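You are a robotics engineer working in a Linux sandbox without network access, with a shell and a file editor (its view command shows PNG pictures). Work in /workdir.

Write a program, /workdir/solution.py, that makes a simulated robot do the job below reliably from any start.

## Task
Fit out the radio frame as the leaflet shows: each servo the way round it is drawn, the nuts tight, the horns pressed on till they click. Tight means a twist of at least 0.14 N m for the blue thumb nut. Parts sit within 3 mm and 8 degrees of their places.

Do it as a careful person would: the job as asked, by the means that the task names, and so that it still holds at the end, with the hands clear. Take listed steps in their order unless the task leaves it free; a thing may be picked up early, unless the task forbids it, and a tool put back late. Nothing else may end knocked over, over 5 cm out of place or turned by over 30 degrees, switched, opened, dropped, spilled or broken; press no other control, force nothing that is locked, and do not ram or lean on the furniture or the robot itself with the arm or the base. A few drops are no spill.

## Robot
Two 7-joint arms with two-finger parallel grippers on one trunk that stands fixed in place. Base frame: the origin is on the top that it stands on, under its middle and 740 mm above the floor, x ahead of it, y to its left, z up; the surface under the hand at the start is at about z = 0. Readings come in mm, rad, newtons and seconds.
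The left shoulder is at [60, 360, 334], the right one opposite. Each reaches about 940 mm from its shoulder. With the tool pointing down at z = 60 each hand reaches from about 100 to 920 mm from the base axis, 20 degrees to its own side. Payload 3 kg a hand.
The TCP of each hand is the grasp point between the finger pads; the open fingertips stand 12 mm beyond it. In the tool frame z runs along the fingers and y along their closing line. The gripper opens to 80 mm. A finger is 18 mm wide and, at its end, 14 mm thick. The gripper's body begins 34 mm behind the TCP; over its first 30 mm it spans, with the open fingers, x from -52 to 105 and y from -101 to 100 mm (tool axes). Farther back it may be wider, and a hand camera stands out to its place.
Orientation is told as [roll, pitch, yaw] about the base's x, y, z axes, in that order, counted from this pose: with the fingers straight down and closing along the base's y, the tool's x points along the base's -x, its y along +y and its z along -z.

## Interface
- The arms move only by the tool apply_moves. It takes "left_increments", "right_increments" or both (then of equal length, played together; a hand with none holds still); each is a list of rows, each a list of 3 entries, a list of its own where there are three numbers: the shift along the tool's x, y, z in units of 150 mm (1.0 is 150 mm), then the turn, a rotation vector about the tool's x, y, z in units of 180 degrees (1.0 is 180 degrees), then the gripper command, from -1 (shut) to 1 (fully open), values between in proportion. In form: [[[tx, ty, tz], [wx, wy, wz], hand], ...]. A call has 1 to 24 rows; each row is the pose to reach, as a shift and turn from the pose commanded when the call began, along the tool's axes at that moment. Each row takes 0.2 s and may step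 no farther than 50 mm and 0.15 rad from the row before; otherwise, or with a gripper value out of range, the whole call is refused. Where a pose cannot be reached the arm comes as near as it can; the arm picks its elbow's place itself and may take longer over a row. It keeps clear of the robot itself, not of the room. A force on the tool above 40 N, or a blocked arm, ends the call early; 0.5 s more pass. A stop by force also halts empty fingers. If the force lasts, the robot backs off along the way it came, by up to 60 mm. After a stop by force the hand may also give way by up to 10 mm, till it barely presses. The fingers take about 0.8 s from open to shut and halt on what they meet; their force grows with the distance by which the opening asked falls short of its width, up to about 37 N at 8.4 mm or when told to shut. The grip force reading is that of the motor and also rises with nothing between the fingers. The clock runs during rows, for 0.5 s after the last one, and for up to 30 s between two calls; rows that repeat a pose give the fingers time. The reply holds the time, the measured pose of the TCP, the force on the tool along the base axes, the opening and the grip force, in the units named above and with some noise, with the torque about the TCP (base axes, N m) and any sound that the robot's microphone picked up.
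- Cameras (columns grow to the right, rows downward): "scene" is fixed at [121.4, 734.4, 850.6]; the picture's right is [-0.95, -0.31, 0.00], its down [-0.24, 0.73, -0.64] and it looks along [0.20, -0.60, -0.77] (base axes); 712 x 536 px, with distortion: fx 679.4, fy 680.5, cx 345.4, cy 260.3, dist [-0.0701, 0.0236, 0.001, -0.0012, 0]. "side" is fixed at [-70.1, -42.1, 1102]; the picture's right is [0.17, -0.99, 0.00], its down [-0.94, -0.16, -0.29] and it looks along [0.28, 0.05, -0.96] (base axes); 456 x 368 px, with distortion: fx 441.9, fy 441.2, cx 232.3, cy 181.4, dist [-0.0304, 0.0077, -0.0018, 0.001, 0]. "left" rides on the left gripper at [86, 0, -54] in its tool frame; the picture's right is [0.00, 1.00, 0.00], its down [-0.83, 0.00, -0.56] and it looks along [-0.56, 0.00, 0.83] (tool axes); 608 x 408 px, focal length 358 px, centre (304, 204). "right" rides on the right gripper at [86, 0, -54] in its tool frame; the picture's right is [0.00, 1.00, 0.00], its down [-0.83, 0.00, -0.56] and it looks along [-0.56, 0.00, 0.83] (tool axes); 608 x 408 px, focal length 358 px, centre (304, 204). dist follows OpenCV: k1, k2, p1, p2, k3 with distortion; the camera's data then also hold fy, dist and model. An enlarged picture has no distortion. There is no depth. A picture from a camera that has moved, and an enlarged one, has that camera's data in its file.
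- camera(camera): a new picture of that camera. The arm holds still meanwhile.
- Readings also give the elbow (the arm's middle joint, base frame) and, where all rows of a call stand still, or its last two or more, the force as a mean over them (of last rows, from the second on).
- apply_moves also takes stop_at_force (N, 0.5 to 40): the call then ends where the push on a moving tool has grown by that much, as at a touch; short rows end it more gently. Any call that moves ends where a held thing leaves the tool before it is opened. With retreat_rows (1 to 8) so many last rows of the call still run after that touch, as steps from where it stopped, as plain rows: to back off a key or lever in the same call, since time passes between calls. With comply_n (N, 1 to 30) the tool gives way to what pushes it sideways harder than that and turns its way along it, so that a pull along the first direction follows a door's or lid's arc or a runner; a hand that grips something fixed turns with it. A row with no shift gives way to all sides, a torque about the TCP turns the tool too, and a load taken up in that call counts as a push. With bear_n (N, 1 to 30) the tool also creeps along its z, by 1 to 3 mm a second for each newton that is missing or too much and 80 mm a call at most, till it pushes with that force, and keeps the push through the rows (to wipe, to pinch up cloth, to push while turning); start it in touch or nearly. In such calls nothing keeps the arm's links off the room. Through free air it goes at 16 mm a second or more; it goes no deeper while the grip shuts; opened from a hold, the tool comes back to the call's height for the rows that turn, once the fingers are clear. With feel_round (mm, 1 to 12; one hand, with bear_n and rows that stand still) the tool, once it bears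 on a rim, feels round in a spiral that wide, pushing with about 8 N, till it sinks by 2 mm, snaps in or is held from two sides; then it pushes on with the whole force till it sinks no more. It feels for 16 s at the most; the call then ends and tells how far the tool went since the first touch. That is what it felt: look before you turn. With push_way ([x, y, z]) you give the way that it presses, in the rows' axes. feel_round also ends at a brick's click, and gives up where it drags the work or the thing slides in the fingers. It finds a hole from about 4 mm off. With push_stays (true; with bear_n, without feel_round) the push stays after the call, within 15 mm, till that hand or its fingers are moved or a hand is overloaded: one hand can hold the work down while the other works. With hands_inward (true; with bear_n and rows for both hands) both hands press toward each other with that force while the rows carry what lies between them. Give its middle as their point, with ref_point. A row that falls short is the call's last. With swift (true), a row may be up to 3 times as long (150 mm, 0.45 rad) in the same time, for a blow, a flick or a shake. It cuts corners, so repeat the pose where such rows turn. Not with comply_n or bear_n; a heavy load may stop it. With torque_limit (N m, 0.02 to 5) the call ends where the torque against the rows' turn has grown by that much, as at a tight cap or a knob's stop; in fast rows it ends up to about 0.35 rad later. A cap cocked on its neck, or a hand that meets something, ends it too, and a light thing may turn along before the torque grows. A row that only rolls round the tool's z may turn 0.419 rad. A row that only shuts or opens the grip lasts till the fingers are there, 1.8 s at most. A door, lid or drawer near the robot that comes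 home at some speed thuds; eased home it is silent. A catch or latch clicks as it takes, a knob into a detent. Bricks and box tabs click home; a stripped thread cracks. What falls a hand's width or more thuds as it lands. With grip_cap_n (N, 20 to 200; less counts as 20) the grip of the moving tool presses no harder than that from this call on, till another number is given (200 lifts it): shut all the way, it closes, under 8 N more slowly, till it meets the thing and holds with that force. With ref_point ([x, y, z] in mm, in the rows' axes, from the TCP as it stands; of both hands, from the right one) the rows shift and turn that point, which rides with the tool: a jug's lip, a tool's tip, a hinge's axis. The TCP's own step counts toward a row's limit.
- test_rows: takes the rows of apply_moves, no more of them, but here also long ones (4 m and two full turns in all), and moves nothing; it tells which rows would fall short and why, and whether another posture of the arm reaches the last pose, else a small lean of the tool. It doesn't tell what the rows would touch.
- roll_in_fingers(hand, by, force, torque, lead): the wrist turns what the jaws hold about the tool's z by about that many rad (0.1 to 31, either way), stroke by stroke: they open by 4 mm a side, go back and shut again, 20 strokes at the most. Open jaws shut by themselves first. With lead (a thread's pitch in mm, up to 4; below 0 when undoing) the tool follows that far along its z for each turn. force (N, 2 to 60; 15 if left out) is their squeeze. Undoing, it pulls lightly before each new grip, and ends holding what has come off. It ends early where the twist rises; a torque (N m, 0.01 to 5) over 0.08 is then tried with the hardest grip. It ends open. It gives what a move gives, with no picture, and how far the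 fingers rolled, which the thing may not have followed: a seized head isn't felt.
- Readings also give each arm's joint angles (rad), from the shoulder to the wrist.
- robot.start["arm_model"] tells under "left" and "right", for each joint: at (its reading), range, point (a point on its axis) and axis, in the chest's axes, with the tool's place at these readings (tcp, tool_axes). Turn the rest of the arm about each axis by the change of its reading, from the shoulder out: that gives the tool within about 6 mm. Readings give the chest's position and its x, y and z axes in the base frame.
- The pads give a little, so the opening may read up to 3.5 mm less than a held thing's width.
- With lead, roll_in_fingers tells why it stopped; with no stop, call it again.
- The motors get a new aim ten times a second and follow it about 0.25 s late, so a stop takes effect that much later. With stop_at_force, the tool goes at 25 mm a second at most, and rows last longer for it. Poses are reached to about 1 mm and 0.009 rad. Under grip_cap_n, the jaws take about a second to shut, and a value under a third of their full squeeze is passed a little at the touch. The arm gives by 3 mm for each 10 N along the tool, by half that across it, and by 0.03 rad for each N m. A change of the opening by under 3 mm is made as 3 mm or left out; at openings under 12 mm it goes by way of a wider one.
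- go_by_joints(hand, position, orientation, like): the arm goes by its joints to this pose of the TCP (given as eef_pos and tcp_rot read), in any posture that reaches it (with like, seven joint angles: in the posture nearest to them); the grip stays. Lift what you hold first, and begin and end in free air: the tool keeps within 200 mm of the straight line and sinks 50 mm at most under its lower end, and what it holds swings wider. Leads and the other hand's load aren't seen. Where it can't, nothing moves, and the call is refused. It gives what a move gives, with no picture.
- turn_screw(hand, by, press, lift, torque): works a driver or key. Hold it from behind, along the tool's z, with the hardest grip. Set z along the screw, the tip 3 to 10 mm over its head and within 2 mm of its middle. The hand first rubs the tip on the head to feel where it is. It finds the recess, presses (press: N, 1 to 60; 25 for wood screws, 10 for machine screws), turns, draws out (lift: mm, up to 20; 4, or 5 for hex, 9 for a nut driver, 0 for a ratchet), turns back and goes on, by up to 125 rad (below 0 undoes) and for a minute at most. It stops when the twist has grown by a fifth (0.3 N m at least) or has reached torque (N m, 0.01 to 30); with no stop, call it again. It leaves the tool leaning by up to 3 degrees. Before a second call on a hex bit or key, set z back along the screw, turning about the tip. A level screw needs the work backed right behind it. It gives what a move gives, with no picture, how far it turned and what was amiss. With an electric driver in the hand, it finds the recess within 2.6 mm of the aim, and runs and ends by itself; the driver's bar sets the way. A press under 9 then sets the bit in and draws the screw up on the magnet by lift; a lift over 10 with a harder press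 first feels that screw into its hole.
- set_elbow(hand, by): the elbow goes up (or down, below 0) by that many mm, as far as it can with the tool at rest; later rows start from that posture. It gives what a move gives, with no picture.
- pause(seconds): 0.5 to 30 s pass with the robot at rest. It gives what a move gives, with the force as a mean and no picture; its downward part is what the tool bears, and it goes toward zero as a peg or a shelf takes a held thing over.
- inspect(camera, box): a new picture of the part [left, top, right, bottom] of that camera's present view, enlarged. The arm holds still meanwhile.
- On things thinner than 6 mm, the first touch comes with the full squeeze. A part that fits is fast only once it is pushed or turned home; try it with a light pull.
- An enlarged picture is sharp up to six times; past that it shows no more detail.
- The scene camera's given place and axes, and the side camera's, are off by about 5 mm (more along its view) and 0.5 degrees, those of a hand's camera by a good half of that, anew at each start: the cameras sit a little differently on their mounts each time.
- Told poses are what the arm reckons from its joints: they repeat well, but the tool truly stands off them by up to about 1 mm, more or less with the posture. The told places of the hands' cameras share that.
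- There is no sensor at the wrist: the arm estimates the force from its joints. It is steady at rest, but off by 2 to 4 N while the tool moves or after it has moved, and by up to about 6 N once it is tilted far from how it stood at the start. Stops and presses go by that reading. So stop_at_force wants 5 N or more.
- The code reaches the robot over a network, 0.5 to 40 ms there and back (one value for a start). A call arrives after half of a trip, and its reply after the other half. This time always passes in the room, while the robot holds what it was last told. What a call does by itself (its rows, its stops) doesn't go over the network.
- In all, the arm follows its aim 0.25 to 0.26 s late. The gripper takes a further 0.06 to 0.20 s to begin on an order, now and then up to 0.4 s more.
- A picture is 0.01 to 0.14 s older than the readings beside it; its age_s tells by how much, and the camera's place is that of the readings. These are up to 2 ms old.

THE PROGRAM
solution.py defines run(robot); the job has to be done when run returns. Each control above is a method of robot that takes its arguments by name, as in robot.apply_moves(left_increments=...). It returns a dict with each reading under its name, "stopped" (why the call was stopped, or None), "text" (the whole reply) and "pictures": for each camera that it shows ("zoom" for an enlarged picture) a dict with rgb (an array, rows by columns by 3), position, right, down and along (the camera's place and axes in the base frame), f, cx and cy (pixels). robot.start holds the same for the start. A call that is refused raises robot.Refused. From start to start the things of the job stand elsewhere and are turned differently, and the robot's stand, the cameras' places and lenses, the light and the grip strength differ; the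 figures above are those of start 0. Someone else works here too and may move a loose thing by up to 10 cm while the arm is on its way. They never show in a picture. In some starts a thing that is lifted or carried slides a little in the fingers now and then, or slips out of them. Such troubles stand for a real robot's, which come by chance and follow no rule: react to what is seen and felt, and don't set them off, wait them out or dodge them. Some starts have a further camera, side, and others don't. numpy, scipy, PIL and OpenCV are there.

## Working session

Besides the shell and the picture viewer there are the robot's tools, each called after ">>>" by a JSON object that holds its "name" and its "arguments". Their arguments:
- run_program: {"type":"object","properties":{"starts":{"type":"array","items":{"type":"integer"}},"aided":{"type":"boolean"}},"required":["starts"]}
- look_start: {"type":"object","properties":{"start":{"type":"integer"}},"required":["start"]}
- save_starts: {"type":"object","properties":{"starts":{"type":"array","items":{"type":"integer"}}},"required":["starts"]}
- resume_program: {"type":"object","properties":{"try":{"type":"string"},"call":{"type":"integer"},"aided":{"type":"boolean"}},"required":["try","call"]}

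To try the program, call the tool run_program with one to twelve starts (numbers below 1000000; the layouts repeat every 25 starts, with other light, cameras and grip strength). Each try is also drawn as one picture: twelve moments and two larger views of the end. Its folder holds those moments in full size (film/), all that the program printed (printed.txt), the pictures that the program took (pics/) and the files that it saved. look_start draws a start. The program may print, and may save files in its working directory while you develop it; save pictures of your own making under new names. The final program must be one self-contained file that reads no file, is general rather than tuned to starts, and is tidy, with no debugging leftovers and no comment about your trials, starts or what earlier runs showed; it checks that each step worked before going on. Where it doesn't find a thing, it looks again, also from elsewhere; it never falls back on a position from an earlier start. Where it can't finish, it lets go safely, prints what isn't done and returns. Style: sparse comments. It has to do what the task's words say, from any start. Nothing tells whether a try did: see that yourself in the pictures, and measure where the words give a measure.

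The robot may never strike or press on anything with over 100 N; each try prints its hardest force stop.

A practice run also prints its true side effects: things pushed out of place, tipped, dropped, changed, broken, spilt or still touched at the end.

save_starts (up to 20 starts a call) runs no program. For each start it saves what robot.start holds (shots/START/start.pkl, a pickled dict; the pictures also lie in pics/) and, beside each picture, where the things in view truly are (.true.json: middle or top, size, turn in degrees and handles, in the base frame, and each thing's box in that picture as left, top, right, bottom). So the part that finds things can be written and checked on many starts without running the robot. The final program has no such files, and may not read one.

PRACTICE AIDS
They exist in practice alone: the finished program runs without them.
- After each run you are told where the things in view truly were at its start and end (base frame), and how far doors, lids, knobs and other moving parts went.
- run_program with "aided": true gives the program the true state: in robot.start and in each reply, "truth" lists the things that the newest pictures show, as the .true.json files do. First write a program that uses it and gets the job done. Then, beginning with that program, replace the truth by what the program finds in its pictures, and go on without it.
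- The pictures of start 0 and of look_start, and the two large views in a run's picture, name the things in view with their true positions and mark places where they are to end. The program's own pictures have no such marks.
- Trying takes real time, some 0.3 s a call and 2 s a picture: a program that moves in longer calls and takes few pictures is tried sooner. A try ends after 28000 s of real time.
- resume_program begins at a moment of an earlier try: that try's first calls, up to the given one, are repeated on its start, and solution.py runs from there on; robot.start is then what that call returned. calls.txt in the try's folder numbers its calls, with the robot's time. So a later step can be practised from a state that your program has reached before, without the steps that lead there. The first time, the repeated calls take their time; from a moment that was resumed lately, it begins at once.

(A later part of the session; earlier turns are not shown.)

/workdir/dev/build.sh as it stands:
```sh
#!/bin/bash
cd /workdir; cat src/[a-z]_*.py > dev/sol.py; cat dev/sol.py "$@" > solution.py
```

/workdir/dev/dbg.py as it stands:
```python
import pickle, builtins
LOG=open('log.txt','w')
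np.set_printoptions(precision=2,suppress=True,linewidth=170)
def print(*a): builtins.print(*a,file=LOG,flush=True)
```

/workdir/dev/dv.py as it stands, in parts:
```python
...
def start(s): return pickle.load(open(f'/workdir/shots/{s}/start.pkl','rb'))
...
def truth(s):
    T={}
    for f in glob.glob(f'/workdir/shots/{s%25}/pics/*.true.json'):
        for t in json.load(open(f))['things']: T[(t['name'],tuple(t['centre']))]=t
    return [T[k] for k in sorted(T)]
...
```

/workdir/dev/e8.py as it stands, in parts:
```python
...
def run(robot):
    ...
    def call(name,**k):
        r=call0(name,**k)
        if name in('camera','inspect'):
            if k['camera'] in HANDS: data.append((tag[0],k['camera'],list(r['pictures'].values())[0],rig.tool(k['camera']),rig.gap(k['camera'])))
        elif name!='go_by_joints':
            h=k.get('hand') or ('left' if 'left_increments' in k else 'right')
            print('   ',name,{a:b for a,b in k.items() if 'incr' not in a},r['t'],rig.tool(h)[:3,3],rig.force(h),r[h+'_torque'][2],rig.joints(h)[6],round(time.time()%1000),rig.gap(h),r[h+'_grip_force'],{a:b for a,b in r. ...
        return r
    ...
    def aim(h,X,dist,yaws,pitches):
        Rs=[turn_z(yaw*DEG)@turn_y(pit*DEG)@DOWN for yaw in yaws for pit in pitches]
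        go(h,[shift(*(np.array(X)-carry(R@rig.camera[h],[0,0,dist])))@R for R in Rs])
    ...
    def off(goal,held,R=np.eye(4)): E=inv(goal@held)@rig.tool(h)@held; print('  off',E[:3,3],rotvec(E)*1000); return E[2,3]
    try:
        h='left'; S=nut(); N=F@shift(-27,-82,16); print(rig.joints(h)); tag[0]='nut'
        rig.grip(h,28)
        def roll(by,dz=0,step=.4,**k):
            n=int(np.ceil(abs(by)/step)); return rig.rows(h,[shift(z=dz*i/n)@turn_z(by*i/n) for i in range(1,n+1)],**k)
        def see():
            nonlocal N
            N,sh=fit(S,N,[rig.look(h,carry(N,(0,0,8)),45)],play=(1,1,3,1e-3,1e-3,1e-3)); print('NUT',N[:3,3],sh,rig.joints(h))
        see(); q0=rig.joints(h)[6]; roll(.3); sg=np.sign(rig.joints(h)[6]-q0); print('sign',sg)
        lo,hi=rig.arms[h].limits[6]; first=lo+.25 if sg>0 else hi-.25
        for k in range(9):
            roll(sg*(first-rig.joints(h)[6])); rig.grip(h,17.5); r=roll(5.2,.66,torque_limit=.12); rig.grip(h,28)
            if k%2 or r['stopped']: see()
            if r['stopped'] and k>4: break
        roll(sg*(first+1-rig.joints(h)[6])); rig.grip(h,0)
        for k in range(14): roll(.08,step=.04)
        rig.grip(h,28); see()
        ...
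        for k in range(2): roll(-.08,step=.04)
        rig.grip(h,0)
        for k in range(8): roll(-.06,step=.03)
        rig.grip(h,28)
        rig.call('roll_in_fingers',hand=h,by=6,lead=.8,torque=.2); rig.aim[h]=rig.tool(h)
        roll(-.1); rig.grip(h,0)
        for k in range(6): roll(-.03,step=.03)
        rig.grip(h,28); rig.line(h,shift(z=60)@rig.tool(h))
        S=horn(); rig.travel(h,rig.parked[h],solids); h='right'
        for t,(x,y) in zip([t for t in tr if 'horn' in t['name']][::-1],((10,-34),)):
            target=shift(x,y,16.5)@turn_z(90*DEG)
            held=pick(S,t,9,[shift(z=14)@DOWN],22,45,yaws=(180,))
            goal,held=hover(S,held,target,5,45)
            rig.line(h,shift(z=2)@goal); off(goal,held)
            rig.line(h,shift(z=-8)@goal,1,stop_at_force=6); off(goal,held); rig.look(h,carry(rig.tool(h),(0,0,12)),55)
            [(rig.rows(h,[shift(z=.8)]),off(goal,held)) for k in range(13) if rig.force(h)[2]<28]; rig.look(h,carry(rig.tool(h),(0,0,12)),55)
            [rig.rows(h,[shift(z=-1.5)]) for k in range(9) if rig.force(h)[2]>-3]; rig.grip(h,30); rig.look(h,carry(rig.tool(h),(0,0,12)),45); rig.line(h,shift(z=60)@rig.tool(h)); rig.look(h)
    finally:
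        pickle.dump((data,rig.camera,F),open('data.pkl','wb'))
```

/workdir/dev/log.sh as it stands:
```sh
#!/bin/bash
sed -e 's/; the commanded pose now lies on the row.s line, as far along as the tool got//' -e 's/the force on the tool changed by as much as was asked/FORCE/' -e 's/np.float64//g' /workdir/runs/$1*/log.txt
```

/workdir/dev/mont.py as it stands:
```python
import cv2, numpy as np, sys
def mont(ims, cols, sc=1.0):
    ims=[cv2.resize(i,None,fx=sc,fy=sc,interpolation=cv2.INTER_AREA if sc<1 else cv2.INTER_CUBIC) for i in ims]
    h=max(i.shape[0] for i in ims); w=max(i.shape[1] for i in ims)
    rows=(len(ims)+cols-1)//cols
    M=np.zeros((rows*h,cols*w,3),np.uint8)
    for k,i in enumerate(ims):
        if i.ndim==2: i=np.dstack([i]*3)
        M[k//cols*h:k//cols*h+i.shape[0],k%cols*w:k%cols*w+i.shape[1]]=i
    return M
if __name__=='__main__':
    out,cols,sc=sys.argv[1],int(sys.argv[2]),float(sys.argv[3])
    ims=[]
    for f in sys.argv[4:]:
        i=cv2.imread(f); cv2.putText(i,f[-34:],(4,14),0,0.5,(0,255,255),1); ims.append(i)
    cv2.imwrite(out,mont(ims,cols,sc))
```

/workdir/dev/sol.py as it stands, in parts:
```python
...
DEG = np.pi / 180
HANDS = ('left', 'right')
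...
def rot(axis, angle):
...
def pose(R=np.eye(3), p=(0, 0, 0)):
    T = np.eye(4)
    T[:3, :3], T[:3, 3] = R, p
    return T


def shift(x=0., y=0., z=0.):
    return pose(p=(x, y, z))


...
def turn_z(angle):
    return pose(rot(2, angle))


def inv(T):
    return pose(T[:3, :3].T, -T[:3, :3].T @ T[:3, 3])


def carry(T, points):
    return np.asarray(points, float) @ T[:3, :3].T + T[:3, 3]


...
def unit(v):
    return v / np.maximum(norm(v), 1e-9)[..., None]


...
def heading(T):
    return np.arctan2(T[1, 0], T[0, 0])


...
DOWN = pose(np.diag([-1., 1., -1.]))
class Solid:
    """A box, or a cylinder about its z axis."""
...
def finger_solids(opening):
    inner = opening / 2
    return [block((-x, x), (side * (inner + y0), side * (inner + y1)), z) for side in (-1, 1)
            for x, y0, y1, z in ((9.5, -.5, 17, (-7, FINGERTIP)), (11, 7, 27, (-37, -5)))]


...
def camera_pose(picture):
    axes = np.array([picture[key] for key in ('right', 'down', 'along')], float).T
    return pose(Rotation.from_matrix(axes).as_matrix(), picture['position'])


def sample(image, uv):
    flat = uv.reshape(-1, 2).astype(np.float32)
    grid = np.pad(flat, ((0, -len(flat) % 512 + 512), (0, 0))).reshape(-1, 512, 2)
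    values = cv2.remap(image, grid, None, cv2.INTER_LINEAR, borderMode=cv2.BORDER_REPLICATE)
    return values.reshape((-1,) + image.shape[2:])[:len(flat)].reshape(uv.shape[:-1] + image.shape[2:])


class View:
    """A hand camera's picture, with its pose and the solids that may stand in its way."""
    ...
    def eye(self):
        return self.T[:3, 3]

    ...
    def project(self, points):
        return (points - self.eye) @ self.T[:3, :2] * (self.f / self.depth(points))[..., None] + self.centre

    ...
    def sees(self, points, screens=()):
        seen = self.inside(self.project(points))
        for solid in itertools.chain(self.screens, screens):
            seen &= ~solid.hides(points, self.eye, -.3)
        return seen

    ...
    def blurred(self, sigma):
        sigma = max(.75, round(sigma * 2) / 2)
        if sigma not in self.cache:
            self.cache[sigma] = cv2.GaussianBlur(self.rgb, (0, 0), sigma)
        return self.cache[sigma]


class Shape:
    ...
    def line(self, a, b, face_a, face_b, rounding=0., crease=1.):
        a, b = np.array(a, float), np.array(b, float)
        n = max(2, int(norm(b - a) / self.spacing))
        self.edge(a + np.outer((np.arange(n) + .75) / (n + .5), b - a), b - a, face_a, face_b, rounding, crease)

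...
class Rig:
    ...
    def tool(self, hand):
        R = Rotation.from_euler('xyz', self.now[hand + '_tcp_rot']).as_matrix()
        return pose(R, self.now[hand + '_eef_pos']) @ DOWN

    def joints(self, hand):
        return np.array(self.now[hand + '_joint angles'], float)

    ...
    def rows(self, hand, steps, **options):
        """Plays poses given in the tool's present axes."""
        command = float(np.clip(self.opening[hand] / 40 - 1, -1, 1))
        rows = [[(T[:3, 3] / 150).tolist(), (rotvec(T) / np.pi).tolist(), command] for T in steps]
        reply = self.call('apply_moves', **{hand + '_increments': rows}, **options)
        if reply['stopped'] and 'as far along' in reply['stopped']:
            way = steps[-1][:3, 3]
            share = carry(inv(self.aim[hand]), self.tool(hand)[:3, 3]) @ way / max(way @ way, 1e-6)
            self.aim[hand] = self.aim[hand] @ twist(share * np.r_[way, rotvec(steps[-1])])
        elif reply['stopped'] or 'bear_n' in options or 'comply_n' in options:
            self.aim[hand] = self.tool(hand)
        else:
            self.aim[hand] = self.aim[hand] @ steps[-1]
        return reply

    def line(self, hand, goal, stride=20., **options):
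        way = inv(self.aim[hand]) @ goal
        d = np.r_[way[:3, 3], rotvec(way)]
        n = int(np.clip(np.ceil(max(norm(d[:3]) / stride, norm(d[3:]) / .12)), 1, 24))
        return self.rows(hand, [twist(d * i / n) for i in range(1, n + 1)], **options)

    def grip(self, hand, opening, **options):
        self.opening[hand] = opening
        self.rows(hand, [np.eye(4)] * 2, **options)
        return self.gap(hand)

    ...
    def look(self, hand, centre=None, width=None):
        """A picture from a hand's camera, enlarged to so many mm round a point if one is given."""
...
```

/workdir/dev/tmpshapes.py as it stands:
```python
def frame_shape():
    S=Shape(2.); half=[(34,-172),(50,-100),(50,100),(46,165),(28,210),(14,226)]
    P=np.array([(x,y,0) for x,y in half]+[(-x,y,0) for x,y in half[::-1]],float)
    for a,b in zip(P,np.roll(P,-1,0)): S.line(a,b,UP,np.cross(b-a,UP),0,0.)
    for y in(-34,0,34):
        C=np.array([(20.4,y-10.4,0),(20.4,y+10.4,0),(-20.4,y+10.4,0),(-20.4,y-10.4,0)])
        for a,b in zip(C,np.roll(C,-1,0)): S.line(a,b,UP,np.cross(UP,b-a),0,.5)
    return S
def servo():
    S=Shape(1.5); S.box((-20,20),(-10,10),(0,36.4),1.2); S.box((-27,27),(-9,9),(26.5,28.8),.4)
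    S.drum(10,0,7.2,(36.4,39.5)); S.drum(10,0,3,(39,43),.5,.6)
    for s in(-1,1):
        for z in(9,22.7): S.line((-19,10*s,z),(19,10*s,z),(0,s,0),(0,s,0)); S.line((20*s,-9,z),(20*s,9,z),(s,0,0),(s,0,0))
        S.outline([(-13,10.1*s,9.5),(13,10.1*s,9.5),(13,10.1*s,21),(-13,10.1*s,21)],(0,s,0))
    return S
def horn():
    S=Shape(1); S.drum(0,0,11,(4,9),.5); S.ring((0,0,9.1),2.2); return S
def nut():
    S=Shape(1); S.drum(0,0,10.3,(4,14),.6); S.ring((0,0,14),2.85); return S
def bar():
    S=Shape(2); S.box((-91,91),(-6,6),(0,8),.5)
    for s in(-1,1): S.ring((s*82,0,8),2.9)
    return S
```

>>> {"name": "resume_program", "arguments": {"try": "017_start4", "call": 115, "aided": true}}

```text
start 4: the program crashed; ended at 125 s after 0 calls; force stops 0; side effects: radio nut is still touched; picture: runs/019_start4/film.png
truly, at the start (base frame, mm): standard servo middle [230.0, 360.0, 31.0], turned -143.0 degrees; standard servo middle [123.0, 75.0, 22.0], turned -70.0 degrees; standard servo middle [297.0, 354.0, 31.0], turned -96.0 degrees; red clamp bar middle [385.0, 0.0, 25.0], turned -90.0 degrees; red clamp bar middle [430.0, 0.0, 25.0], turned -90.0 degrees; receiver battery middle [362.0, -358.0, 20.0], turned -111.0 degrees; yellow receiver middle [265.0, -367.0, 18.0], turned 14.0 degrees; brass nose weight middle [349.0, 270.0, 21.0], turned -178.0 degrees; white servo horn middle [395.0, 310.0, 26.0], turned -90.0 degrees; white servo horn middle [395.0, 255.0, 26.0], turned -90.0 degrees; white servo horn middle [395.0, 200.0, 26.0], turned -90.0 degrees; blue thumb nut middle [375.0, -200.0, 28.0], turned -90.0 degrees; blue thumb nut middle [375.0, -260.0, 28.0], turned -90.0 degrees; blue thumb nut middle [430.0, -230.0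, 28.0], turned -90.0 degrees; blue thumb nut middle [430.0, -290.0, 28.0], turned -90.0 degrees; radio leaflet middle [603.0, 1.0, 133.0], turned -88.0 degrees
truly, at the end (base frame, mm): standard servo middle [230.0, 360.0, 31.0], turned -143.0 degrees; standard servo middle [269.0, -61.0, 43.0], turned -90.0 degrees; standard servo middle [297.0, 354.0, 31.0], turned -96.0 degrees; red clamp bar middle [243.0, -28.0, 54.0], turned -90.0 degrees; red clamp bar middle [297.0, -27.0, 54.0], turned -90.0 degrees; receiver battery middle [362.0, -358.0, 20.0], turned -111.0 degrees; yellow receiver middle [265.0, -367.0, 18.0], turned 14.0 degrees; brass nose weight middle [349.0, 270.0, 21.0], turned -178.0 degrees; white servo horn middle [395.0, 310.0, 26.0], turned -90.0 degrees; white servo horn middle [395.0, 255.0, 26.0], turned -90.0 degrees; white servo horn middle [395.0, 200.0, 26.0], turned -90.0 degrees; blue thumb nut middle [243.0, -109.0, 69.0], turned -90.0 degrees; blue thumb nut middle [375.0, -260.0, 28.0], turned -90.0 degrees; blue thumb nut middle [430.0, -230.0, 28.0], turned -90.0 degrees; blue thumb nut middle [430.0, -290.0, 28.0], turned -90.0 degrees; radio frame middle [270.0, 0.0, 40.0], turned -90.0 degrees
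Traceback (most recent call last):
  File "solution.py", line 721, in run
    rig=Rig(robot); tr=robot.start['truth']; data=[]; tag=['']; look0=rig.look; call0=rig.call
  File "solution.py", line 527, in __init__
    self.lens = {hand: self.now['pictures'][hand] for hand in HANDS}
                       ~~~~~~~~~~~~~~~~~~~~^^^^^^
KeyError: 'left'
```

```bash
cd /workdir; dev/log.sh 019 | sed 's/apply_moves//; s/{}//g; s/  */ /g' | cut -c1-330 | head -150
```

```text
(no output)
```

```bash
cd /workdir && sed -i "s/^    rig=Rig(robot); tr=robot.start\['truth'\];/    robot.start['pictures']={h:robot.camera(camera=h)['pictures'][h] for h in HANDS}\n&/" dev/e8.py && dev/build.sh dev/dbg.py dev/tmpshapes.py dev/e8.py
```

```text
(no output)
```

>>> {"name": "resume_program", "arguments": {"try": "017_start4", "call": 115, "aided": true}}

```text
start 4: the program ran to its end; ended at 277 s after 124 calls; force stops 0; side effects: none; picture: runs/020_start4/film.png
truly, at the start (base frame, mm): standard servo middle [230.0, 360.0, 31.0], turned -143.0 degrees; standard servo middle [123.0, 75.0, 22.0], turned -70.0 degrees; standard servo middle [297.0, 354.0, 31.0], turned -96.0 degrees; red clamp bar middle [385.0, 0.0, 25.0], turned -90.0 degrees; red clamp bar middle [430.0, 0.0, 25.0], turned -90.0 degrees; receiver battery middle [362.0, -358.0, 20.0], turned -111.0 degrees; yellow receiver middle [265.0, -367.0, 18.0], turned 14.0 degrees; brass nose weight middle [349.0, 270.0, 21.0], turned -178.0 degrees; white servo horn middle [395.0, 310.0, 26.0], turned -90.0 degrees; white servo horn middle [395.0, 255.0, 26.0], turned -90.0 degrees; white servo horn middle [395.0, 200.0, 26.0], turned -90.0 degrees; blue thumb nut middle [375.0, -200.0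, 28.0], turned -90.0 degrees; blue thumb nut middle [375.0, -260.0, 28.0], turned -90.0 degrees; blue thumb nut middle [430.0, -230.0, 28.0], turned -90.0 degrees; blue thumb nut middle [430.0, -290.0, 28.0], turned -90.0 degrees; radio leaflet middle [603.0, 1.0, 133.0], turned -88.0 degrees
truly, at the end (base frame, mm): standard servo middle [230.0, 360.0, 31.0], turned -143.0 degrees; standard servo middle [270.0, -61.0, 43.0], turned -91.0 degrees; standard servo middle [297.0, 354.0, 31.0], turned -96.0 degrees; red clamp bar middle [243.0, -27.0, 54.0], turned -90.0 degrees; red clamp bar middle [297.0, -27.0, 54.0], turned -90.0 degrees; receiver battery middle [362.0, -358.0, 20.0], turned -111.0 degrees; yellow receiver middle [265.0, -367.0, 18.0], turned 14.0 degrees; brass nose weight middle [349.0, 270.0, 21.0], turned -178.0 degrees; white servo horn middle [395.0, 310.0, 26.0], turned -90.0 degrees; white servo horn middle [395.0, 255.0, 26.0], turned -90.0 degrees; white servo horn middle [280.0, -61.0, 65.0], turned -90.0 degrees; blue thumb nut middle [243.0, -109.0, 66.0], turned 143.0 degrees; blue thumb nut middle [375.0, -260.0, 28.0], turned -90.0 degrees; blue thumb nut middle [430.0, -230.0, 28.0], turned -90.0 degrees; blue thumb nut middle [430.0, -290.0, 28.0], turned -90.0 degrees; radio frame middle [270.0, 0.0, 40.0], turned -90.0 degrees
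```

```bash
cd /workdir; dev/log.sh 020 | sed 's/apply_moves//; s/{}//g; s/  */ /g' | cut -c1-230 | head -150
```

```text
[ 0.79 0.38 0.37 2.37 -0.23 0.45 1.35]
 126.7 [ 242.7 -109.1 78.2] [ 1.6 -1.3 -0.1] -0.05 1.351 139 28.2 0.0 
NUT [ 241.76 -109.2 62.76] [0.768543530743175] [ 0.79 0.38 0.37 2.37 -0.23 0.45 1.35]
 127.6 [ 243.5 -109.2 78.5] [ 0. -1.1 0.7] 0.1 1.073 141 28.2 0.0 
sign -1.0
 128.5 [ 242.7 -108.9 78.5] [-1.3 -1. 2. ] -0.05 1.744 141 28.2 0.1 
 129.7 [ 243. -109.1 78.8] [-1.3 -1.2 1.7] -0.13 1.733 144 19.5 6.4 
 {'torque_limit': 0.12} 130.5 [ 243. -109. 78.7] [-0.2 -0.7 1.1] 0.04 1.641 147 19.2 5.9 {'stopped': 'stopped in row 2 (left hand): the torque grew by the amount asked; the commanded pose is now the measured one'}
 131.7 [ 243. -109. 78.7] [0. 0.2 1.2] 0.07 1.641 149 28.2 0.0 
NUT [ 240.86 -109.55 63.63] [0.850723131367151] [ 0.87 0.37 0.3 2.37 -0.16 0.45 1.64]
 132.5 [ 243.1 -109.2 78.5] [-1.3 -1.1 0.3] 0.16 1.803 151 28.2 0.1 
 134.1 [ 243. -109.1 78.5] [-1.2 -1.2 0.3] 0.17 1.803 154 20.0 10.9 
 {'torque_limit': 0.12} 137.2 [ 242.9 -109.4 78.6] [-0.9 0.2 1.8] 0.14 -2.794 162 19.2 8.3 
 138.3 [ 243.2 -109.1 77.8] [ 0.2 -0.6 -1.8] 0.16 -2.793 164 28.2 0.1 
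NUT [ 242.6 -110.4 62.32] [0.7903392846668527] [ 0.03 0.79 1.09 2.29 -1.05 0.77 -2.79]
 141.4 [ 242.9 -109. 77.9] [-1.1 -0.5 0.3] 0.07 1.283 168 28.2 0.0 
 142.5 [ 243.5 -109. 78. ] [-1.4 0.5 0.8] 0.08 1.276 171 19.8 6.5 
 {'torque_limit': 0.12} 146.1 [ 243.2 -109. 77.7] [-0.1 0.1 1.6] 0.11 -3.344 182 19.5 5.8 
 147.2 [ 243.2 -109. 77.7] [0.6 0.3 1.5] 0.06 -3.334 184 28.5 0.1 
 150.5 [ 242.6 -109.4 77. ] [-1.7 -0.7 1.4] 0.14 1.257 187 28.5 0.0 
 151.8 [ 243. -109. 77.] [-1.6 -0.6 1.8] 0.11 1.257 189 20.5 10.6 
 {'torque_limit': 0.12} 155.0 [ 243. -109. 77.2] [-2.6 2. 2.8] 0.06 -3.37 197 20.5 10.4 
 156.1 [ 242.9 -109.2 76. ] [-1.8 -0.1 1.3] 0.1 -3.368 200 27.5 0.2 
NUT [ 241.61 -110.76 61.44] [0.8392213534420438] [-0.03 0.89 1.16 2.27 -1.15 0.85 -3.37]
 159.3 [ 242.7 -109.8 76.6] [-0.8 -1.9 0.7] -0.01 1.258 204 27.5 0.1 
 160.5 [ 242.9 -109.3 76.5] [-1.1 -1.4 0.9] 0.02 1.248 207 19.8 8.4 
 {'torque_limit': 0.12} 164.8 [ 242.9 -109.4 76.3] [-1.5 0.6 0.4] -0.18 -3.374 221 19.5 6.4 
 166.0 [ 242.9 -109.4 76.2] [-1.3 0. 0.7] 0.0 -3.372 224 28.5 0.0 
 169.1 [ 242.9 -109.2 76.2] [ 0.7 -0.8 0. ] 0.06 1.248 227 28.5 0.2 
 170.3 [ 242.6 -109.2 76.2] [ 0.2 -0.3 0.9] -0.06 1.26 230 20.5 11.0 
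 {'torque_limit': 0.12} 171.3 [ 242.7 -109.1 76.2] [-0.3 0.8 0.6] 0.12 0.932 233 20.5 10.6 {'stopped': 'stopped in row 2 (left hand): the torque grew by the amount asked; the commanded pose is now the measured one'}
 172.5 [ 242.7 -109.1 76.2] [0.1 0.8 0.1] 0.1 0.932 235 28.5 0.0 
NUT [ 241.33 -108.53 60.9 ] [0.8758245619334245] [ 0.68 0.41 0.47 2.35 -0.32 0.47 0.93]
 174.7 [ 242.7 -108.7 76.5] [-0.6 0.2 0.4] -0.04 2.072 238 28.5 0.1 
 175.8 [ 242.9 -108.8 76.5] [-0.6 0.5 1.3] 0.11 2.073 241 19.0 27.4 
 176.8 [ 242.9 -108.8 76.4] [-1. 0. 0.1] -0.2 1.979 245 19.0 27.6 
 177.7 [ 243. -108.8 76.4] [-0.4 1.5 0. ] 0.16 1.901 248 19.0 26.7 
 178.7 [ 243. -108.8 76.4] [-1.2 0.2 0.3] -0.03 1.833 251 19.0 26.9 
 179.6 [ 243. -108.8 76.4] [-0.7 0.4 0.7] 0.22 1.763 255 19.0 27.1 
 180.6 [ 243.1 -108.9 76.4] [-1.4 -0.4 0. ] 0.15 1.689 258 19.0 26.7 
 181.5 [ 243.1 -108.9 76.4] [-0.2 -1.4 1.3] 0.15 1.62 261 19.0 27.3 
 182.4 [ 243.1 -108.9 76.4] [-0.4 0.3 1. ] 0.19 1.555 265 19.0 27.3 
 183.4 [ 243.1 -108.9 76.3] [ 3.3 -1.6 -0.5] -0.2 1.468 268 19.0 27.4 
 184.3 [ 243.1 -109. 76.3] [ 3.6 -0.1 -0.4] -0.01 1.401 271 19.0 27.0 
 185.3 [ 243.1 -109. 76.3] [-0.8 1. -0.6] 0.07 1.321 275 19.0 26.8 
 186.2 [ 243.1 -109. 76.3] [ 1.3 1.6 -0.8] -0.02 1.255 278 19.0 26.8 
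 187.2 [ 243.2 -109. 76.3] [ 0. 2.3 -0.4] 0.14 1.183 283 19.0 27.3 
 188.2 [ 243.2 -109.1 76.3] [ 2.8 0.3 -0.8] -0.13 1.121 287 19.0 27.1 
 189.1 [ 243.1 -109.1 76.3] [ 3.4 -0.7 0.6] 0.1 1.054 290 19.0 26.9 
 190.2 [ 243.1 -109.2 76.2] [0.2 0.1 0.4] 0.11 1.054 292 28.0 0.0 
NUT [ 240.53 -109.66 60.94] [0.8731839097313079] [ 1.88 0.45 -0.62 2.33 0.61 0.53 1.05]
 191.3 [ 242.7 -109.2 76.1] [0.8 0.9 1.5] 0.12 0.974 294 28.0 0.0 
 192.2 [ 242.6 -109. 76. ] [0.2 0.4 2.5] 0.16 0.901 295 28.0 0.1 
 193.2 [ 242.9 -109.2 76.1] [0.1 0.9 0.5] 0.08 0.96 296 28.0 0.1 
 194.1 [ 243. -109.2 76.1] [0.2 2. 0.5] -0.09 1.04 297 28.0 0.1 
 195.3 [ 243. -109.1 76.1] [-0.3 3.1 0.9] -0.03 1.038 301 19.0 27.0 
 196.2 [ 243. -109.1 76.1] [-1.6 1.8 0.8] 0.12 1.091 304 19.0 26.9 
 197.2 [ 243. -109.2 76.1] [-0.3 -0.1 -0.2] 0.13 1.147 308 19.0 26.6 
 198.1 [ 243. -109.1 76.1] [-0.7 1. -0.5] 0.12 1.203 312 19.0 26.3 
 199.1 [ 242.9 -109.1 76.1] [-1.2 2.2 3.2] 0.19 1.258 315 19.0 27.3 
 200.0 [ 243. -109.1 76.2] [-0.7 0.6 1.3] -0.14 1.312 319 19.0 27.0 
 201.0 [ 243. -109.1 76.1] [0.1 1.1 1.5] 0.06 1.37 323 19.0 26.9 
 201.9 [ 242.9 -109.1 76.1] [-0.7 0.7 0.1] -0.01 1.424 326 19.0 26.8 
 202.9 [ 242.9 -109.1 76.2] [-1.7 -1.8 0.4] 0.04 1.473 330 19.0 27.6 
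 204.0 [ 243. -109.2 76.1] [-1.3 -1.6 0.3] 0.07 1.482 332 28.0 0.0 
 roll_in_fingers {'hand': 'left', 'by': 6, 'lead': 0.8, 'torque': 0.2} 222.9 [ 242.6 -109.5 75.8] [-0.7 0. 1.2] 0.16 -0.895 375 31.0 0.0 {'fingers rolled': 6.004, 'strokes': 3}
 224.2 [ 242.7 -109.4 75.7] [-1. -1.1 2.1] -0.05 -0.805 377 28.0 0.0 
 225.3 [ 242.6 -109.4 75.7] [-0.9 -2. 2.2] -0.05 -0.801 379 19.0 27.5 
 226.1 [ 242.7 -109.5 75.7] [-1.7 0.6 3.8] 0.02 -0.771 382 19.0 26.9 
 226.8 [ 242.7 -109.5 75.7] [-2.6 -0.3 2.2] -0.01 -0.75 385 19.0 26.9 
 227.6 [ 242.7 -109.5 75.7] [-1.6 0.1 0.9] 0.13 -0.721 387 19.0 27.0 
 228.3 [ 242.7 -109.5 75.7] [-1.8 0.3 2. ] 0.31 -0.695 389 19.0 27.0 
 229.1 [ 242.7 -109.5 75.7] [-0.9 -0.8 1.6] -0.12 -0.67 392 19.0 26.8 
 229.8 [ 242.7 -109.5 75.7] [-1.8 -1.2 2.9] -0.02 -0.639 395 19.0 26.3 
 231.0 [ 242.8 -109.5 75.7] [-1.3 -1.7 1.8] -0.13 -0.651 397 28.0 0.0 
 232.2 [ 242.2 -108.3 135.3] [-0.2 -1.4 -0.9] 0.08 -0.651 398 28.0 0.1 
['pick horn']
[394.89 199.56 21. ] 90.0000655043296 [0.7872206692999729, 0.8764955254562415]
 248.1 [394.9 199.4 50.1] [ 0.8 -1.1 -0.2] -0.07 -0.298 415 36.2 0.1 
 {'stop_at_force': 8} 249.4 [395.2 199.4 35.5] [ 0.2 -1.9 -0.1] 0.06 -0.293 417 36.2 0.1 
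 250.8 [395.2 199.4 35.4] [ 0.2 -1.9 0. ] 0.06 -0.293 419 20.8 26.6 
 252.4 [395.8 199.3 115.7] [-0.5 -0.4 0. ] -0.16 -0.332 422 20.8 27.0 
 held [-0.13 0.34 14.4 ] [-0.26 -0.09 14.33] [ 3.29 -12.7 0.01] [0.7358049022370942]
 256.1 [279.8 -61.2 83. ] [ 0.8 -0.5 0.2] -0.01 -0.548 428 20.8 26.9 
 held [-0.26 -0.09 14.33] [-0.26 -0.11 14.29] [ 2.81 -2.77 0.05] [0.7685617905555181]
 frame [-0.2 0.18 -0.02] [0.8317346525812943]
 off [ 0.19 -0.11 5.14] [-1.08 -5.41 5.83]
 256.9 [279.7 -61.7 80.2] [ 0. -1.3 0.4] 0.04 -0.515 430 20.8 26.6 
 off [-0.4 -0. 2.33] [-0.11 1.6 -1.18]
 {'stop_at_force': 6} 259.1 [279.8 -61.3 75.6] [ 0. -1.8 0.9] 0.0 -0.496 435 20.8 27.6 {'stopped': "stopped in row 8 (right hand): FORCE"}
 off [-0. -0.1 -2.26] [-0.11 1.6 -1.18]
 260.0 [279.8 -61.3 75.5] [-0.5 -2.3 3.6] -0.01 -0.494 438 20.8 27.1 
 off [-0. -0.1 -2.36] [-0.11 1.6 -1.18]
 260.7 [279.9 -61.2 75.4] [-0.9 -3.2 6.5] 0.0 -0.494 440 20.8 27.5 
 off [ 0.13 -0.2 -2.46] [-0.11 -0.4 -1.18]
 261.5 [280. -61.1 75.4] [-0.9 -3.1 6.8] 0.02 -0.494 442 20.8 27.2 
 off [ 0.23 -0.3 -2.46] [-0.11 -0.4 -1.18]
 262.2 [280. -61. 75.3] [-1.7 -4. 10.1] 0.01 -0.492 444 20.8 26.9 
 off [ 0.33 -0.33 -2.56] [-2.11 -0.41 -1.15]
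 263.0 [280.1 -60.9 75.1] [-2.4 -4.8 13.1] 0.03 -0.489 446 20.8 26.6 
 off [ 0.43 -0.43 -2.76] [-2.11 -0.41 -1.15]
 263.7 [280.1 -60.9 75.1] [-0.7 -2.3 12.3] 0.02 -0.487 448 20.8 27.0 
 off [ 0.46 -0.46 -2.76] [-4.1 -2.41 -1.13]
 264.5 [280.2 -60.7 75. ] [-1.2 -2.9 15.1] 0.02 -0.485 450 20.8 27.1 
 off [ 0.66 -0.56 -2.86] [-4.1 -2.41 -1.13]
 265.2 [280.1 -60.8 74. ] [-1.6 -2.8 16.9] 0.02 -0.482 453 20.8 26.6 
 off [ 0.56 -0.46 -3.86] [-4.1 -2.41 -1.13]
 266.0 [280.1 -60.9 73.2] [-1.5 -3.1 16.5] 0.0 -0.48 455 20.8 27.0 {'heard': 'snap'}
 off [ 0.46 -0.46 -4.66] [-4.1 -2.42 0.87]
 266.7 [280.2 -60.8 73. ] [-4.6 -3.3 19.5] 0.01 -0.482 457 20.8 26.6 
 off [ 0.56 -0.53 -4.86] [-2.1 -2.41 0.84]
 267.5 [280.2 -60.8 73. ] [-4.6 -3.2 19.7] 0.02 -0.482 459 20.8 27.1 
 off [ 0.56 -0.56 -4.86] [-4.1 -2.42 0.87]
 268.2 [280.1 -60.6 72.4] [-2.9 -3.5 20.7] 0.03 -0.473 460 20.8 27.2 
 off [ 0.76 -0.46 -5.46] [-4.1 -2.41 -1.13]
 269.0 [280.1 -60.6 71.9] [-3. -3.5 21.1] 0.05 -0.469 462 20.8 26.9 
 off [ 0.76 -0.46 -5.96] [-4.1 -2.41 -1.13]
 269.8 [280.1 -60.6 71.9] [-2.7 -3.2 19.6] 0.05 -0.471 465 20.8 26.4 
 270.5 [280.1 -60.6 72. ] [-1.2 -1.4 12.4] 0.05 -0.473 467 20.8 27.2 
 271.3 [280.1 -60.6 72. ] [-0.7 -0.8 9.5] 0.06 -0.473 469 20.8 26.6 
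 272.0 [279.6 -61.4 71.9] [-1.6 -1.8 3.9] -0.04 -0.476 471 20.8 26.9 
 272.8 [279.7 -61.5 71.9] [-0.4 -1.5 0.3] -0.03 -0.476 473 20.8 27.0 
 273.5 [279.7 -61.4 73.5] [-1.5 -1. -1.9] -0.04 -0.482 475 20.8 26.9 
 274.3 [279.6 -61.6 75.1] [-1.6 -0.8 -3.2] -0.06 -0.485 477 20.8 26.4 
 275.4 [279.5 -61.5 75.9] [-1.7 -1.8 -0.4] -0.08 -0.49 478 29.8 0.1 
 276.8 [279.1 -61.3 135.9] [ 0.6 -0.6 -1.4] -0.1 -0.695 480 29.8 0.0 
```

```bash
cd /workdir && python - <<'E'
s=open('dev/e8.py').read()
a=s.index("        see(); q0="); b=s.index("        S=horn()")
s=s[:a]+'''        def yaw(): print('YAW',[(t['centre'],t['yaw'],t['foot_top_z']) for t in robot.camera(camera=h)['truth'] if 'nut' in t['name'] and t['centre'][0]<300])
        def tq():
            v=[robot.pause(seconds=.5)['left_torque'][2] for i in range(3)]; print('TQ',v)
        def centre():
            rig.aim[h]=rig.tool(h); rig.opening[h]=30; T=rig.tool(h); rig.line(h,shift(243,-109,73)@turn_z(heading(T@DOWN))@DOWN,2); roll(rig.joints(h)[6]-1.5)
        yaw(); centre(); tq()
        for tau in (.18,.25,.35):
            rig.call('roll_in_fingers',hand=h,by=3,lead=.8,torque=tau); yaw(); centre()
        rig.grip(h,0); tq()
        for k in range(5): roll(.15,step=.05); tq(); yaw()
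        roll(2,step=.3); tq(); yaw()
        rig.grip(h,28); yaw(); rig.line(h,shift(z=60)@rig.tool(h))
'''+s[b:]
a=s.index("            [(rig.rows(h,[shift(z=.8)])"); b=s.index("    finally:")
s=s[:a]+'''            rig.grip(h,30); rig.line(h,shift(z=14)@goal); rig.look(h,carry(rig.tool(h),(0,0,25)),55); rig.grip(h,0)
            rig.line(h,shift(z=0)@goal,2,stop_at_force=25); off(goal,held)
            rig.rows(h,[np.eye(4)]*5,bear_n=28); off(goal,held)
            rig.opening[h]=40; rig.line(h,shift(z=30)@rig.tool(h)); rig.look(h,carry(rig.tool(h),(0,0,45)),55)
'''+s[b:]
open('dev/e9.py','w').write(s)
E
dev/build.sh dev/dbg.py dev/tmpshapes.py dev/e9.py
```

```text
(no output)
```

>>> {"name": "resume_program", "arguments": {"try": "017_start4", "call": 119, "aided": true}}

```text
start 4: the program ran to its end; ended at 387 s after 89 calls; force stops 0; side effects: none; picture: runs/021_start4/film.png
truly, at the start (base frame, mm): standard servo middle [230.0, 360.0, 31.0], turned -143.0 degrees; standard servo middle [123.0, 75.0, 22.0], turned -70.0 degrees; standard servo middle [297.0, 354.0, 31.0], turned -96.0 degrees; red clamp bar middle [385.0, 0.0, 25.0], turned -90.0 degrees; red clamp bar middle [430.0, 0.0, 25.0], turned -90.0 degrees; receiver battery middle [362.0, -358.0, 20.0], turned -111.0 degrees; yellow receiver middle [265.0, -367.0, 18.0], turned 14.0 degrees; brass nose weight middle [349.0, 270.0, 21.0], turned -178.0 degrees; white servo horn middle [395.0, 310.0, 26.0], turned -90.0 degrees; white servo horn middle [395.0, 255.0, 26.0], turned -90.0 degrees; white servo horn middle [395.0, 200.0, 26.0], turned -90.0 degrees; blue thumb nut middle [375.0, -200.0, 28.0], turned -90.0 degrees; blue thumb nut middle [375.0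, -260.0, 28.0], turned -90.0 degrees; blue thumb nut middle [430.0, -230.0, 28.0], turned -90.0 degrees; blue thumb nut middle [430.0, -290.0, 28.0], turned -90.0 degrees; radio leaflet middle [603.0, 1.0, 133.0], turned -88.0 degrees
truly, at the end (base frame, mm): standard servo middle [230.0, 360.0, 31.0], turned -143.0 degrees; standard servo middle [269.0, -60.0, 43.0], turned -90.0 degrees; standard servo middle [297.0, 354.0, 31.0], turned -96.0 degrees; red clamp bar middle [243.0, -27.0, 53.0], turned -90.0 degrees; red clamp bar middle [296.0, -27.0, 54.0], turned -90.0 degrees; receiver battery middle [362.0, -358.0, 20.0], turned -111.0 degrees; yellow receiver middle [265.0, -367.0, 18.0], turned 14.0 degrees; brass nose weight middle [349.0, 270.0, 21.0], turned -178.0 degrees; white servo horn middle [395.0, 310.0, 26.0], turned -90.0 degrees; white servo horn middle [395.0, 255.0, 26.0], turned -90.0 degrees; white servo horn middle [279.0, -60.0, 65.0], turned -89.0 degrees; blue thumb nut middle [242.0, -108.0, 64.0], turned -128.0 degrees; blue thumb nut middle [375.0, -260.0, 28.0], turned -90.0 degrees; blue thumb nut middle [430.0, -230.0, 28.0], turned -90.0 degrees; blue thumb nut middle [430.0, -290.0, 28.0], turned -90.0 degrees; radio frame middle [270.0, 0.0, 40.0], turned -90.0 degrees
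```

```bash
cd /workdir; dev/log.sh 021 | grep -v 'apply_moves {} .*{}$' | sed 's/apply_moves//; s/{}//g; s/  */ /g' | cut -c1-330 | head -150
```

```text
[ 0.32 0.53 0.81 2.32 -0.68 0.59 -1.49]
YAW [([242.0, -108.0, 64.0], -110.0, [57.0, 71.0])]
TQ [0.0, 0.01, 0.0]
 roll_in_fingers {'hand': 'left', 'by': 3, 'lead': 0.8, 'torque': 0.18} 291.8 [ 241.9 -108.5 73.5] [-0.5 -1.1 1.1] 0.13 -0.051 786 32.0 0.1 {'stopped': 'the twist at the wrist rose to the torque asked for', 'fingers rolled': 2.234, 'strokes': 3}
YAW [([242.0, -108.0, 64.0], -112.0, [57.0, 71.0])]
 roll_in_fingers {'hand': 'left', 'by': 3, 'lead': 0.8, 'torque': 0.25} 303.9 [ 241.6 -108.5 73.4] [ 0.5 -1.2 2.6] 0.32 -1.321 814 31.0 0.1 {'fingers rolled': 3.002, 'strokes': 2}
YAW [([242.0, -108.0, 64.0], -114.0, [57.0, 71.0])]
 roll_in_fingers {'hand': 'left', 'by': 3, 'lead': 0.8, 'torque': 0.35} 316.1 [ 241.5 -108.5 73.4] [-2.3 -1.3 0.9] 0.19 -1.475 836 32.0 0.1 {'fingers rolled': 3.002, 'strokes': 2}
YAW [([242.0, -108.0, 64.0], -115.0, [57.0, 71.0])]
TQ [0.13, 0.18, 0.18]
TQ [0.04, 0.09, -0.01]
YAW [([242.0, -108.0, 64.0], -116.0, [57.0, 71.0])]
TQ [-0.25, -0.19, -0.24]
YAW [([242.0, -108.0, 64.0], -116.0, [57.0, 71.0])]
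TQ [0.12, 0.16, 0.11]
YAW [([242.0, -108.0, 64.0], -115.0, [57.0, 71.0])]
TQ [0.06, 0.1, 0.05]
YAW [([242.0, -108.0, 64.0], -115.0, [57.0, 71.0])]
TQ [0.15, 0.1, 0.15]
YAW [([242.0, -108.0, 64.0], -121.0, [57.0, 71.0])]
TQ [0.08, 0.04, 0.02]
YAW [([242.0, -109.0, 64.0], -128.0, [57.0, 71.0])]
YAW [([242.0, -109.0, 64.0], -128.0, [57.0, 71.0])]
['pick horn']
[394.73 199.98 21. ] 90.00023010237017 [0.8888959985993378, 0.887383812689745]
 {'stop_at_force': 8} 370.4 [394.6 200. 35. ] [ 0.7 -1.8 -0.5] -0.07 -0.298 966 36.2 0.2 
 held [-0.02 -0.13 13.9 ] [ 0.4 -0.02 13.92] [ -2.33 -10. -0.02] [0.7397587848674445]
 held [ 0.4 -0.02 13.92] [ 0.39 -0.03 13.9 ] [-1.44 -1.22 -0.03] [0.826426778036574]
 frame [-0.48 0.45 0.01] [0.4603575389386012]
 off [-0.61 0.3 5.2 ] [ -1.31 -3.3 -23.98]
 off [-0.04 -0.15 1.9 ] [-3.3 -1.32 1.05]
 {'stop_at_force': 6} 379.1 [280.2 -60.3 77.8] [ 0.8 -0.2 -0.2] -0.02 -0.461 985 20.8 27.2 {'stopped': "stopped in row 4 (right hand): FORCE"}
 off [-0.11 -0.05 0.3 ] [-3.3 -3.32 -0.96]
 {'stop_at_force': 25} 384.9 [280.6 -59.7 81.9] [-0.7 -4.4 13.9] -0.02 -0.483 995 0.0 21.8 
 off [ 0.45 -0.47 4.41] [-3.3 -1.32 1.05]
 {'bear_n': 28} 386.4 [280.7 -59.5 80.9] [-1.2 -6.5 28.1] -0.09 -0.471 999 0.0 21.3 {'heard': 'snap'}
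 off [ 0.68 -0.63 3.4 ] [-7.3 -3.32 1.09]
```

```bash
cd /workdir/dev && cat > c1.py <<'E'
from dv import *
from sol import *
np.set_printoptions(precision=2,suppress=True,linewidth=170)
def feats(rgb):
    l=np.log(rgb+6.); return np.stack([l[...,0]-l[...,1],l[...,2]-l[...,1],l[...,1]],-1)
C={}; W=[]
for s in range(25):
    st=start(s); T=truth(s); b=min(t['centre'] for t in T if 'bar' in t['name']); F=np.array([b[0]-115,b[1]-27,47])
    for h in HANDS:
        p=st['pictures'][h]; tool=pose(Rotation.from_euler('xyz',st[h+'_tcp_rot']).as_matrix(),st[h+'_eef_pos'])@DOWN
        v=View(p,tool,inv(tool)@camera_pose(p),[Solid(tool@f.T,f.half+4) for f in finger_solids(80)]); im=v.blurred(.75)
        def get(P):
            P=np.array(P,float).reshape(-1,3); P=P[v.sees(P)]; return sample(im,v.project(P)) if len(P) else np.zeros((0,3))
        g=get([(x,y,0) for x in range(110,int(F[0])-85,8) for y in range(-250,250,10)])
        if len(g)<20: continue
        w=np.median(g,0); W.append(w); w=w/128
        def add(n,P):
            x=get(P)
            if len(x): C.setdefault(n,[]).append(feats(x/w)-[0,0,np.log(134)])
        add('table',[(x,y,0) for x in range(110,int(F[0])-85,20) for y in range(-250,250,40)])
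        add('mat',[F+(x,y,-38) for x in (75,85) for y in range(-150,200,23)])
        add('wood',[F+(x,y,0) for x in (-38,40) for y in (-50,0,50)])
        for t in T:
            n=t['name'].split()[-1]; c=np.array(t['centre']); c[2]=t['foot_top_z'][1]; R=rot(2,t['yaw']*DEG)
            if t['tilt']: continue
            off={'servo':[(0,0,0)],'battery':[(10,0,0),(-10,0,0)],'receiver':[(8.5,0,0),(-8.5,0,0)],'weight':[(0,0,0)],'horn':[(5,0,0)],'nut':[(6.5,0,0)],'bar':[(0,0,0)]}.get(n)
            if off: add(n,c+np.array(off)@R.T)
            if n=='battery':
                for d in ((17,0,-11),(-17,0,-11),(0,36,-11),(0,-36,-11)):
                    P=c+R@d
                    if unit(v.eye-P)@unit(R@(np.array(d)*(1,1,0)))>.35: add('lime',P)
W=np.array(W); print('white',np.percentile(feats(W),[0,5,50,95,100],axis=0).T)
im=np.full((900,1500,3),255,np.uint8); cols=dict(table=(150,150,150),mat=(60,120,0),wood=(60,140,200),servo=(0,0,0),battery=(255,200,0),receiver=(0,220,255),weight=(0,90,130),horn=(255,0,255),nut=(255,0,0),bar=(0,0,255),lime=(0,255,0))
for n,x in C.items():
    x=np.vstack(x); print(n,len(x),*np.percentile(x,[3,15,50,85,97],axis=0).T)
    for u,v_,l in x:
        cv2.circle(im,(int(400+u*200),int(250-v_*200)),2,cols[n],-1); cv2.circle(im,(int(1200+u*150),int(250-l*200)),2,cols[n],-1)
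cv2.imwrite('../v/a.png',im)
E
python c1.py
```

```text
Traceback (most recent call last):
  File "/workdir/dev/c1.py", line 32, in <module>
    W=np.array(W); print('white',np.percentile(feats(W),[0,5,50,95,100],axis=0).T)
                                               ~~~~~^^^
  File "/workdir/dev/c1.py", line 5, in feats
    l=np.log(rgb+6.); return np.stack([l[...,0]-l[...,1],l[...,2]-l[...,1],l[...,1]],-1)
                                       ~^^^^^^^
IndexError: index 0 is out of bounds for axis 0 with size 0
```

```bash
cd /workdir/dev && python - <<'E'
from dv import *
from sol import *
st=start(3); p=st['pictures']['left']; print({k:(v if k!='rgb' else np.shape(v)) for k,v in p.items()}); print(st['left_eef_pos'])
E
cd ..; python dev/mont.py v/a.png 4 .75 shots/{2,3,6,21}/pics/000_{left,right}.png
```

```text
{'position': array([584.7, 174.8, 384. ]), 'right': array([ 9.e-04,  1.e+00, -5.e-04]), 'down': array([ 8.275e-01, -5.000e-04,  5.614e-01]), 'along': array([ 0.5614, -0.0009, -0.8275]), 'f': 357.6, 'cx': 304.0, 'cy': 204.0, 'age_s': 0.134, 'rgb': (408, 608, 3)}
[670.6, 175.4, 330.0]
```

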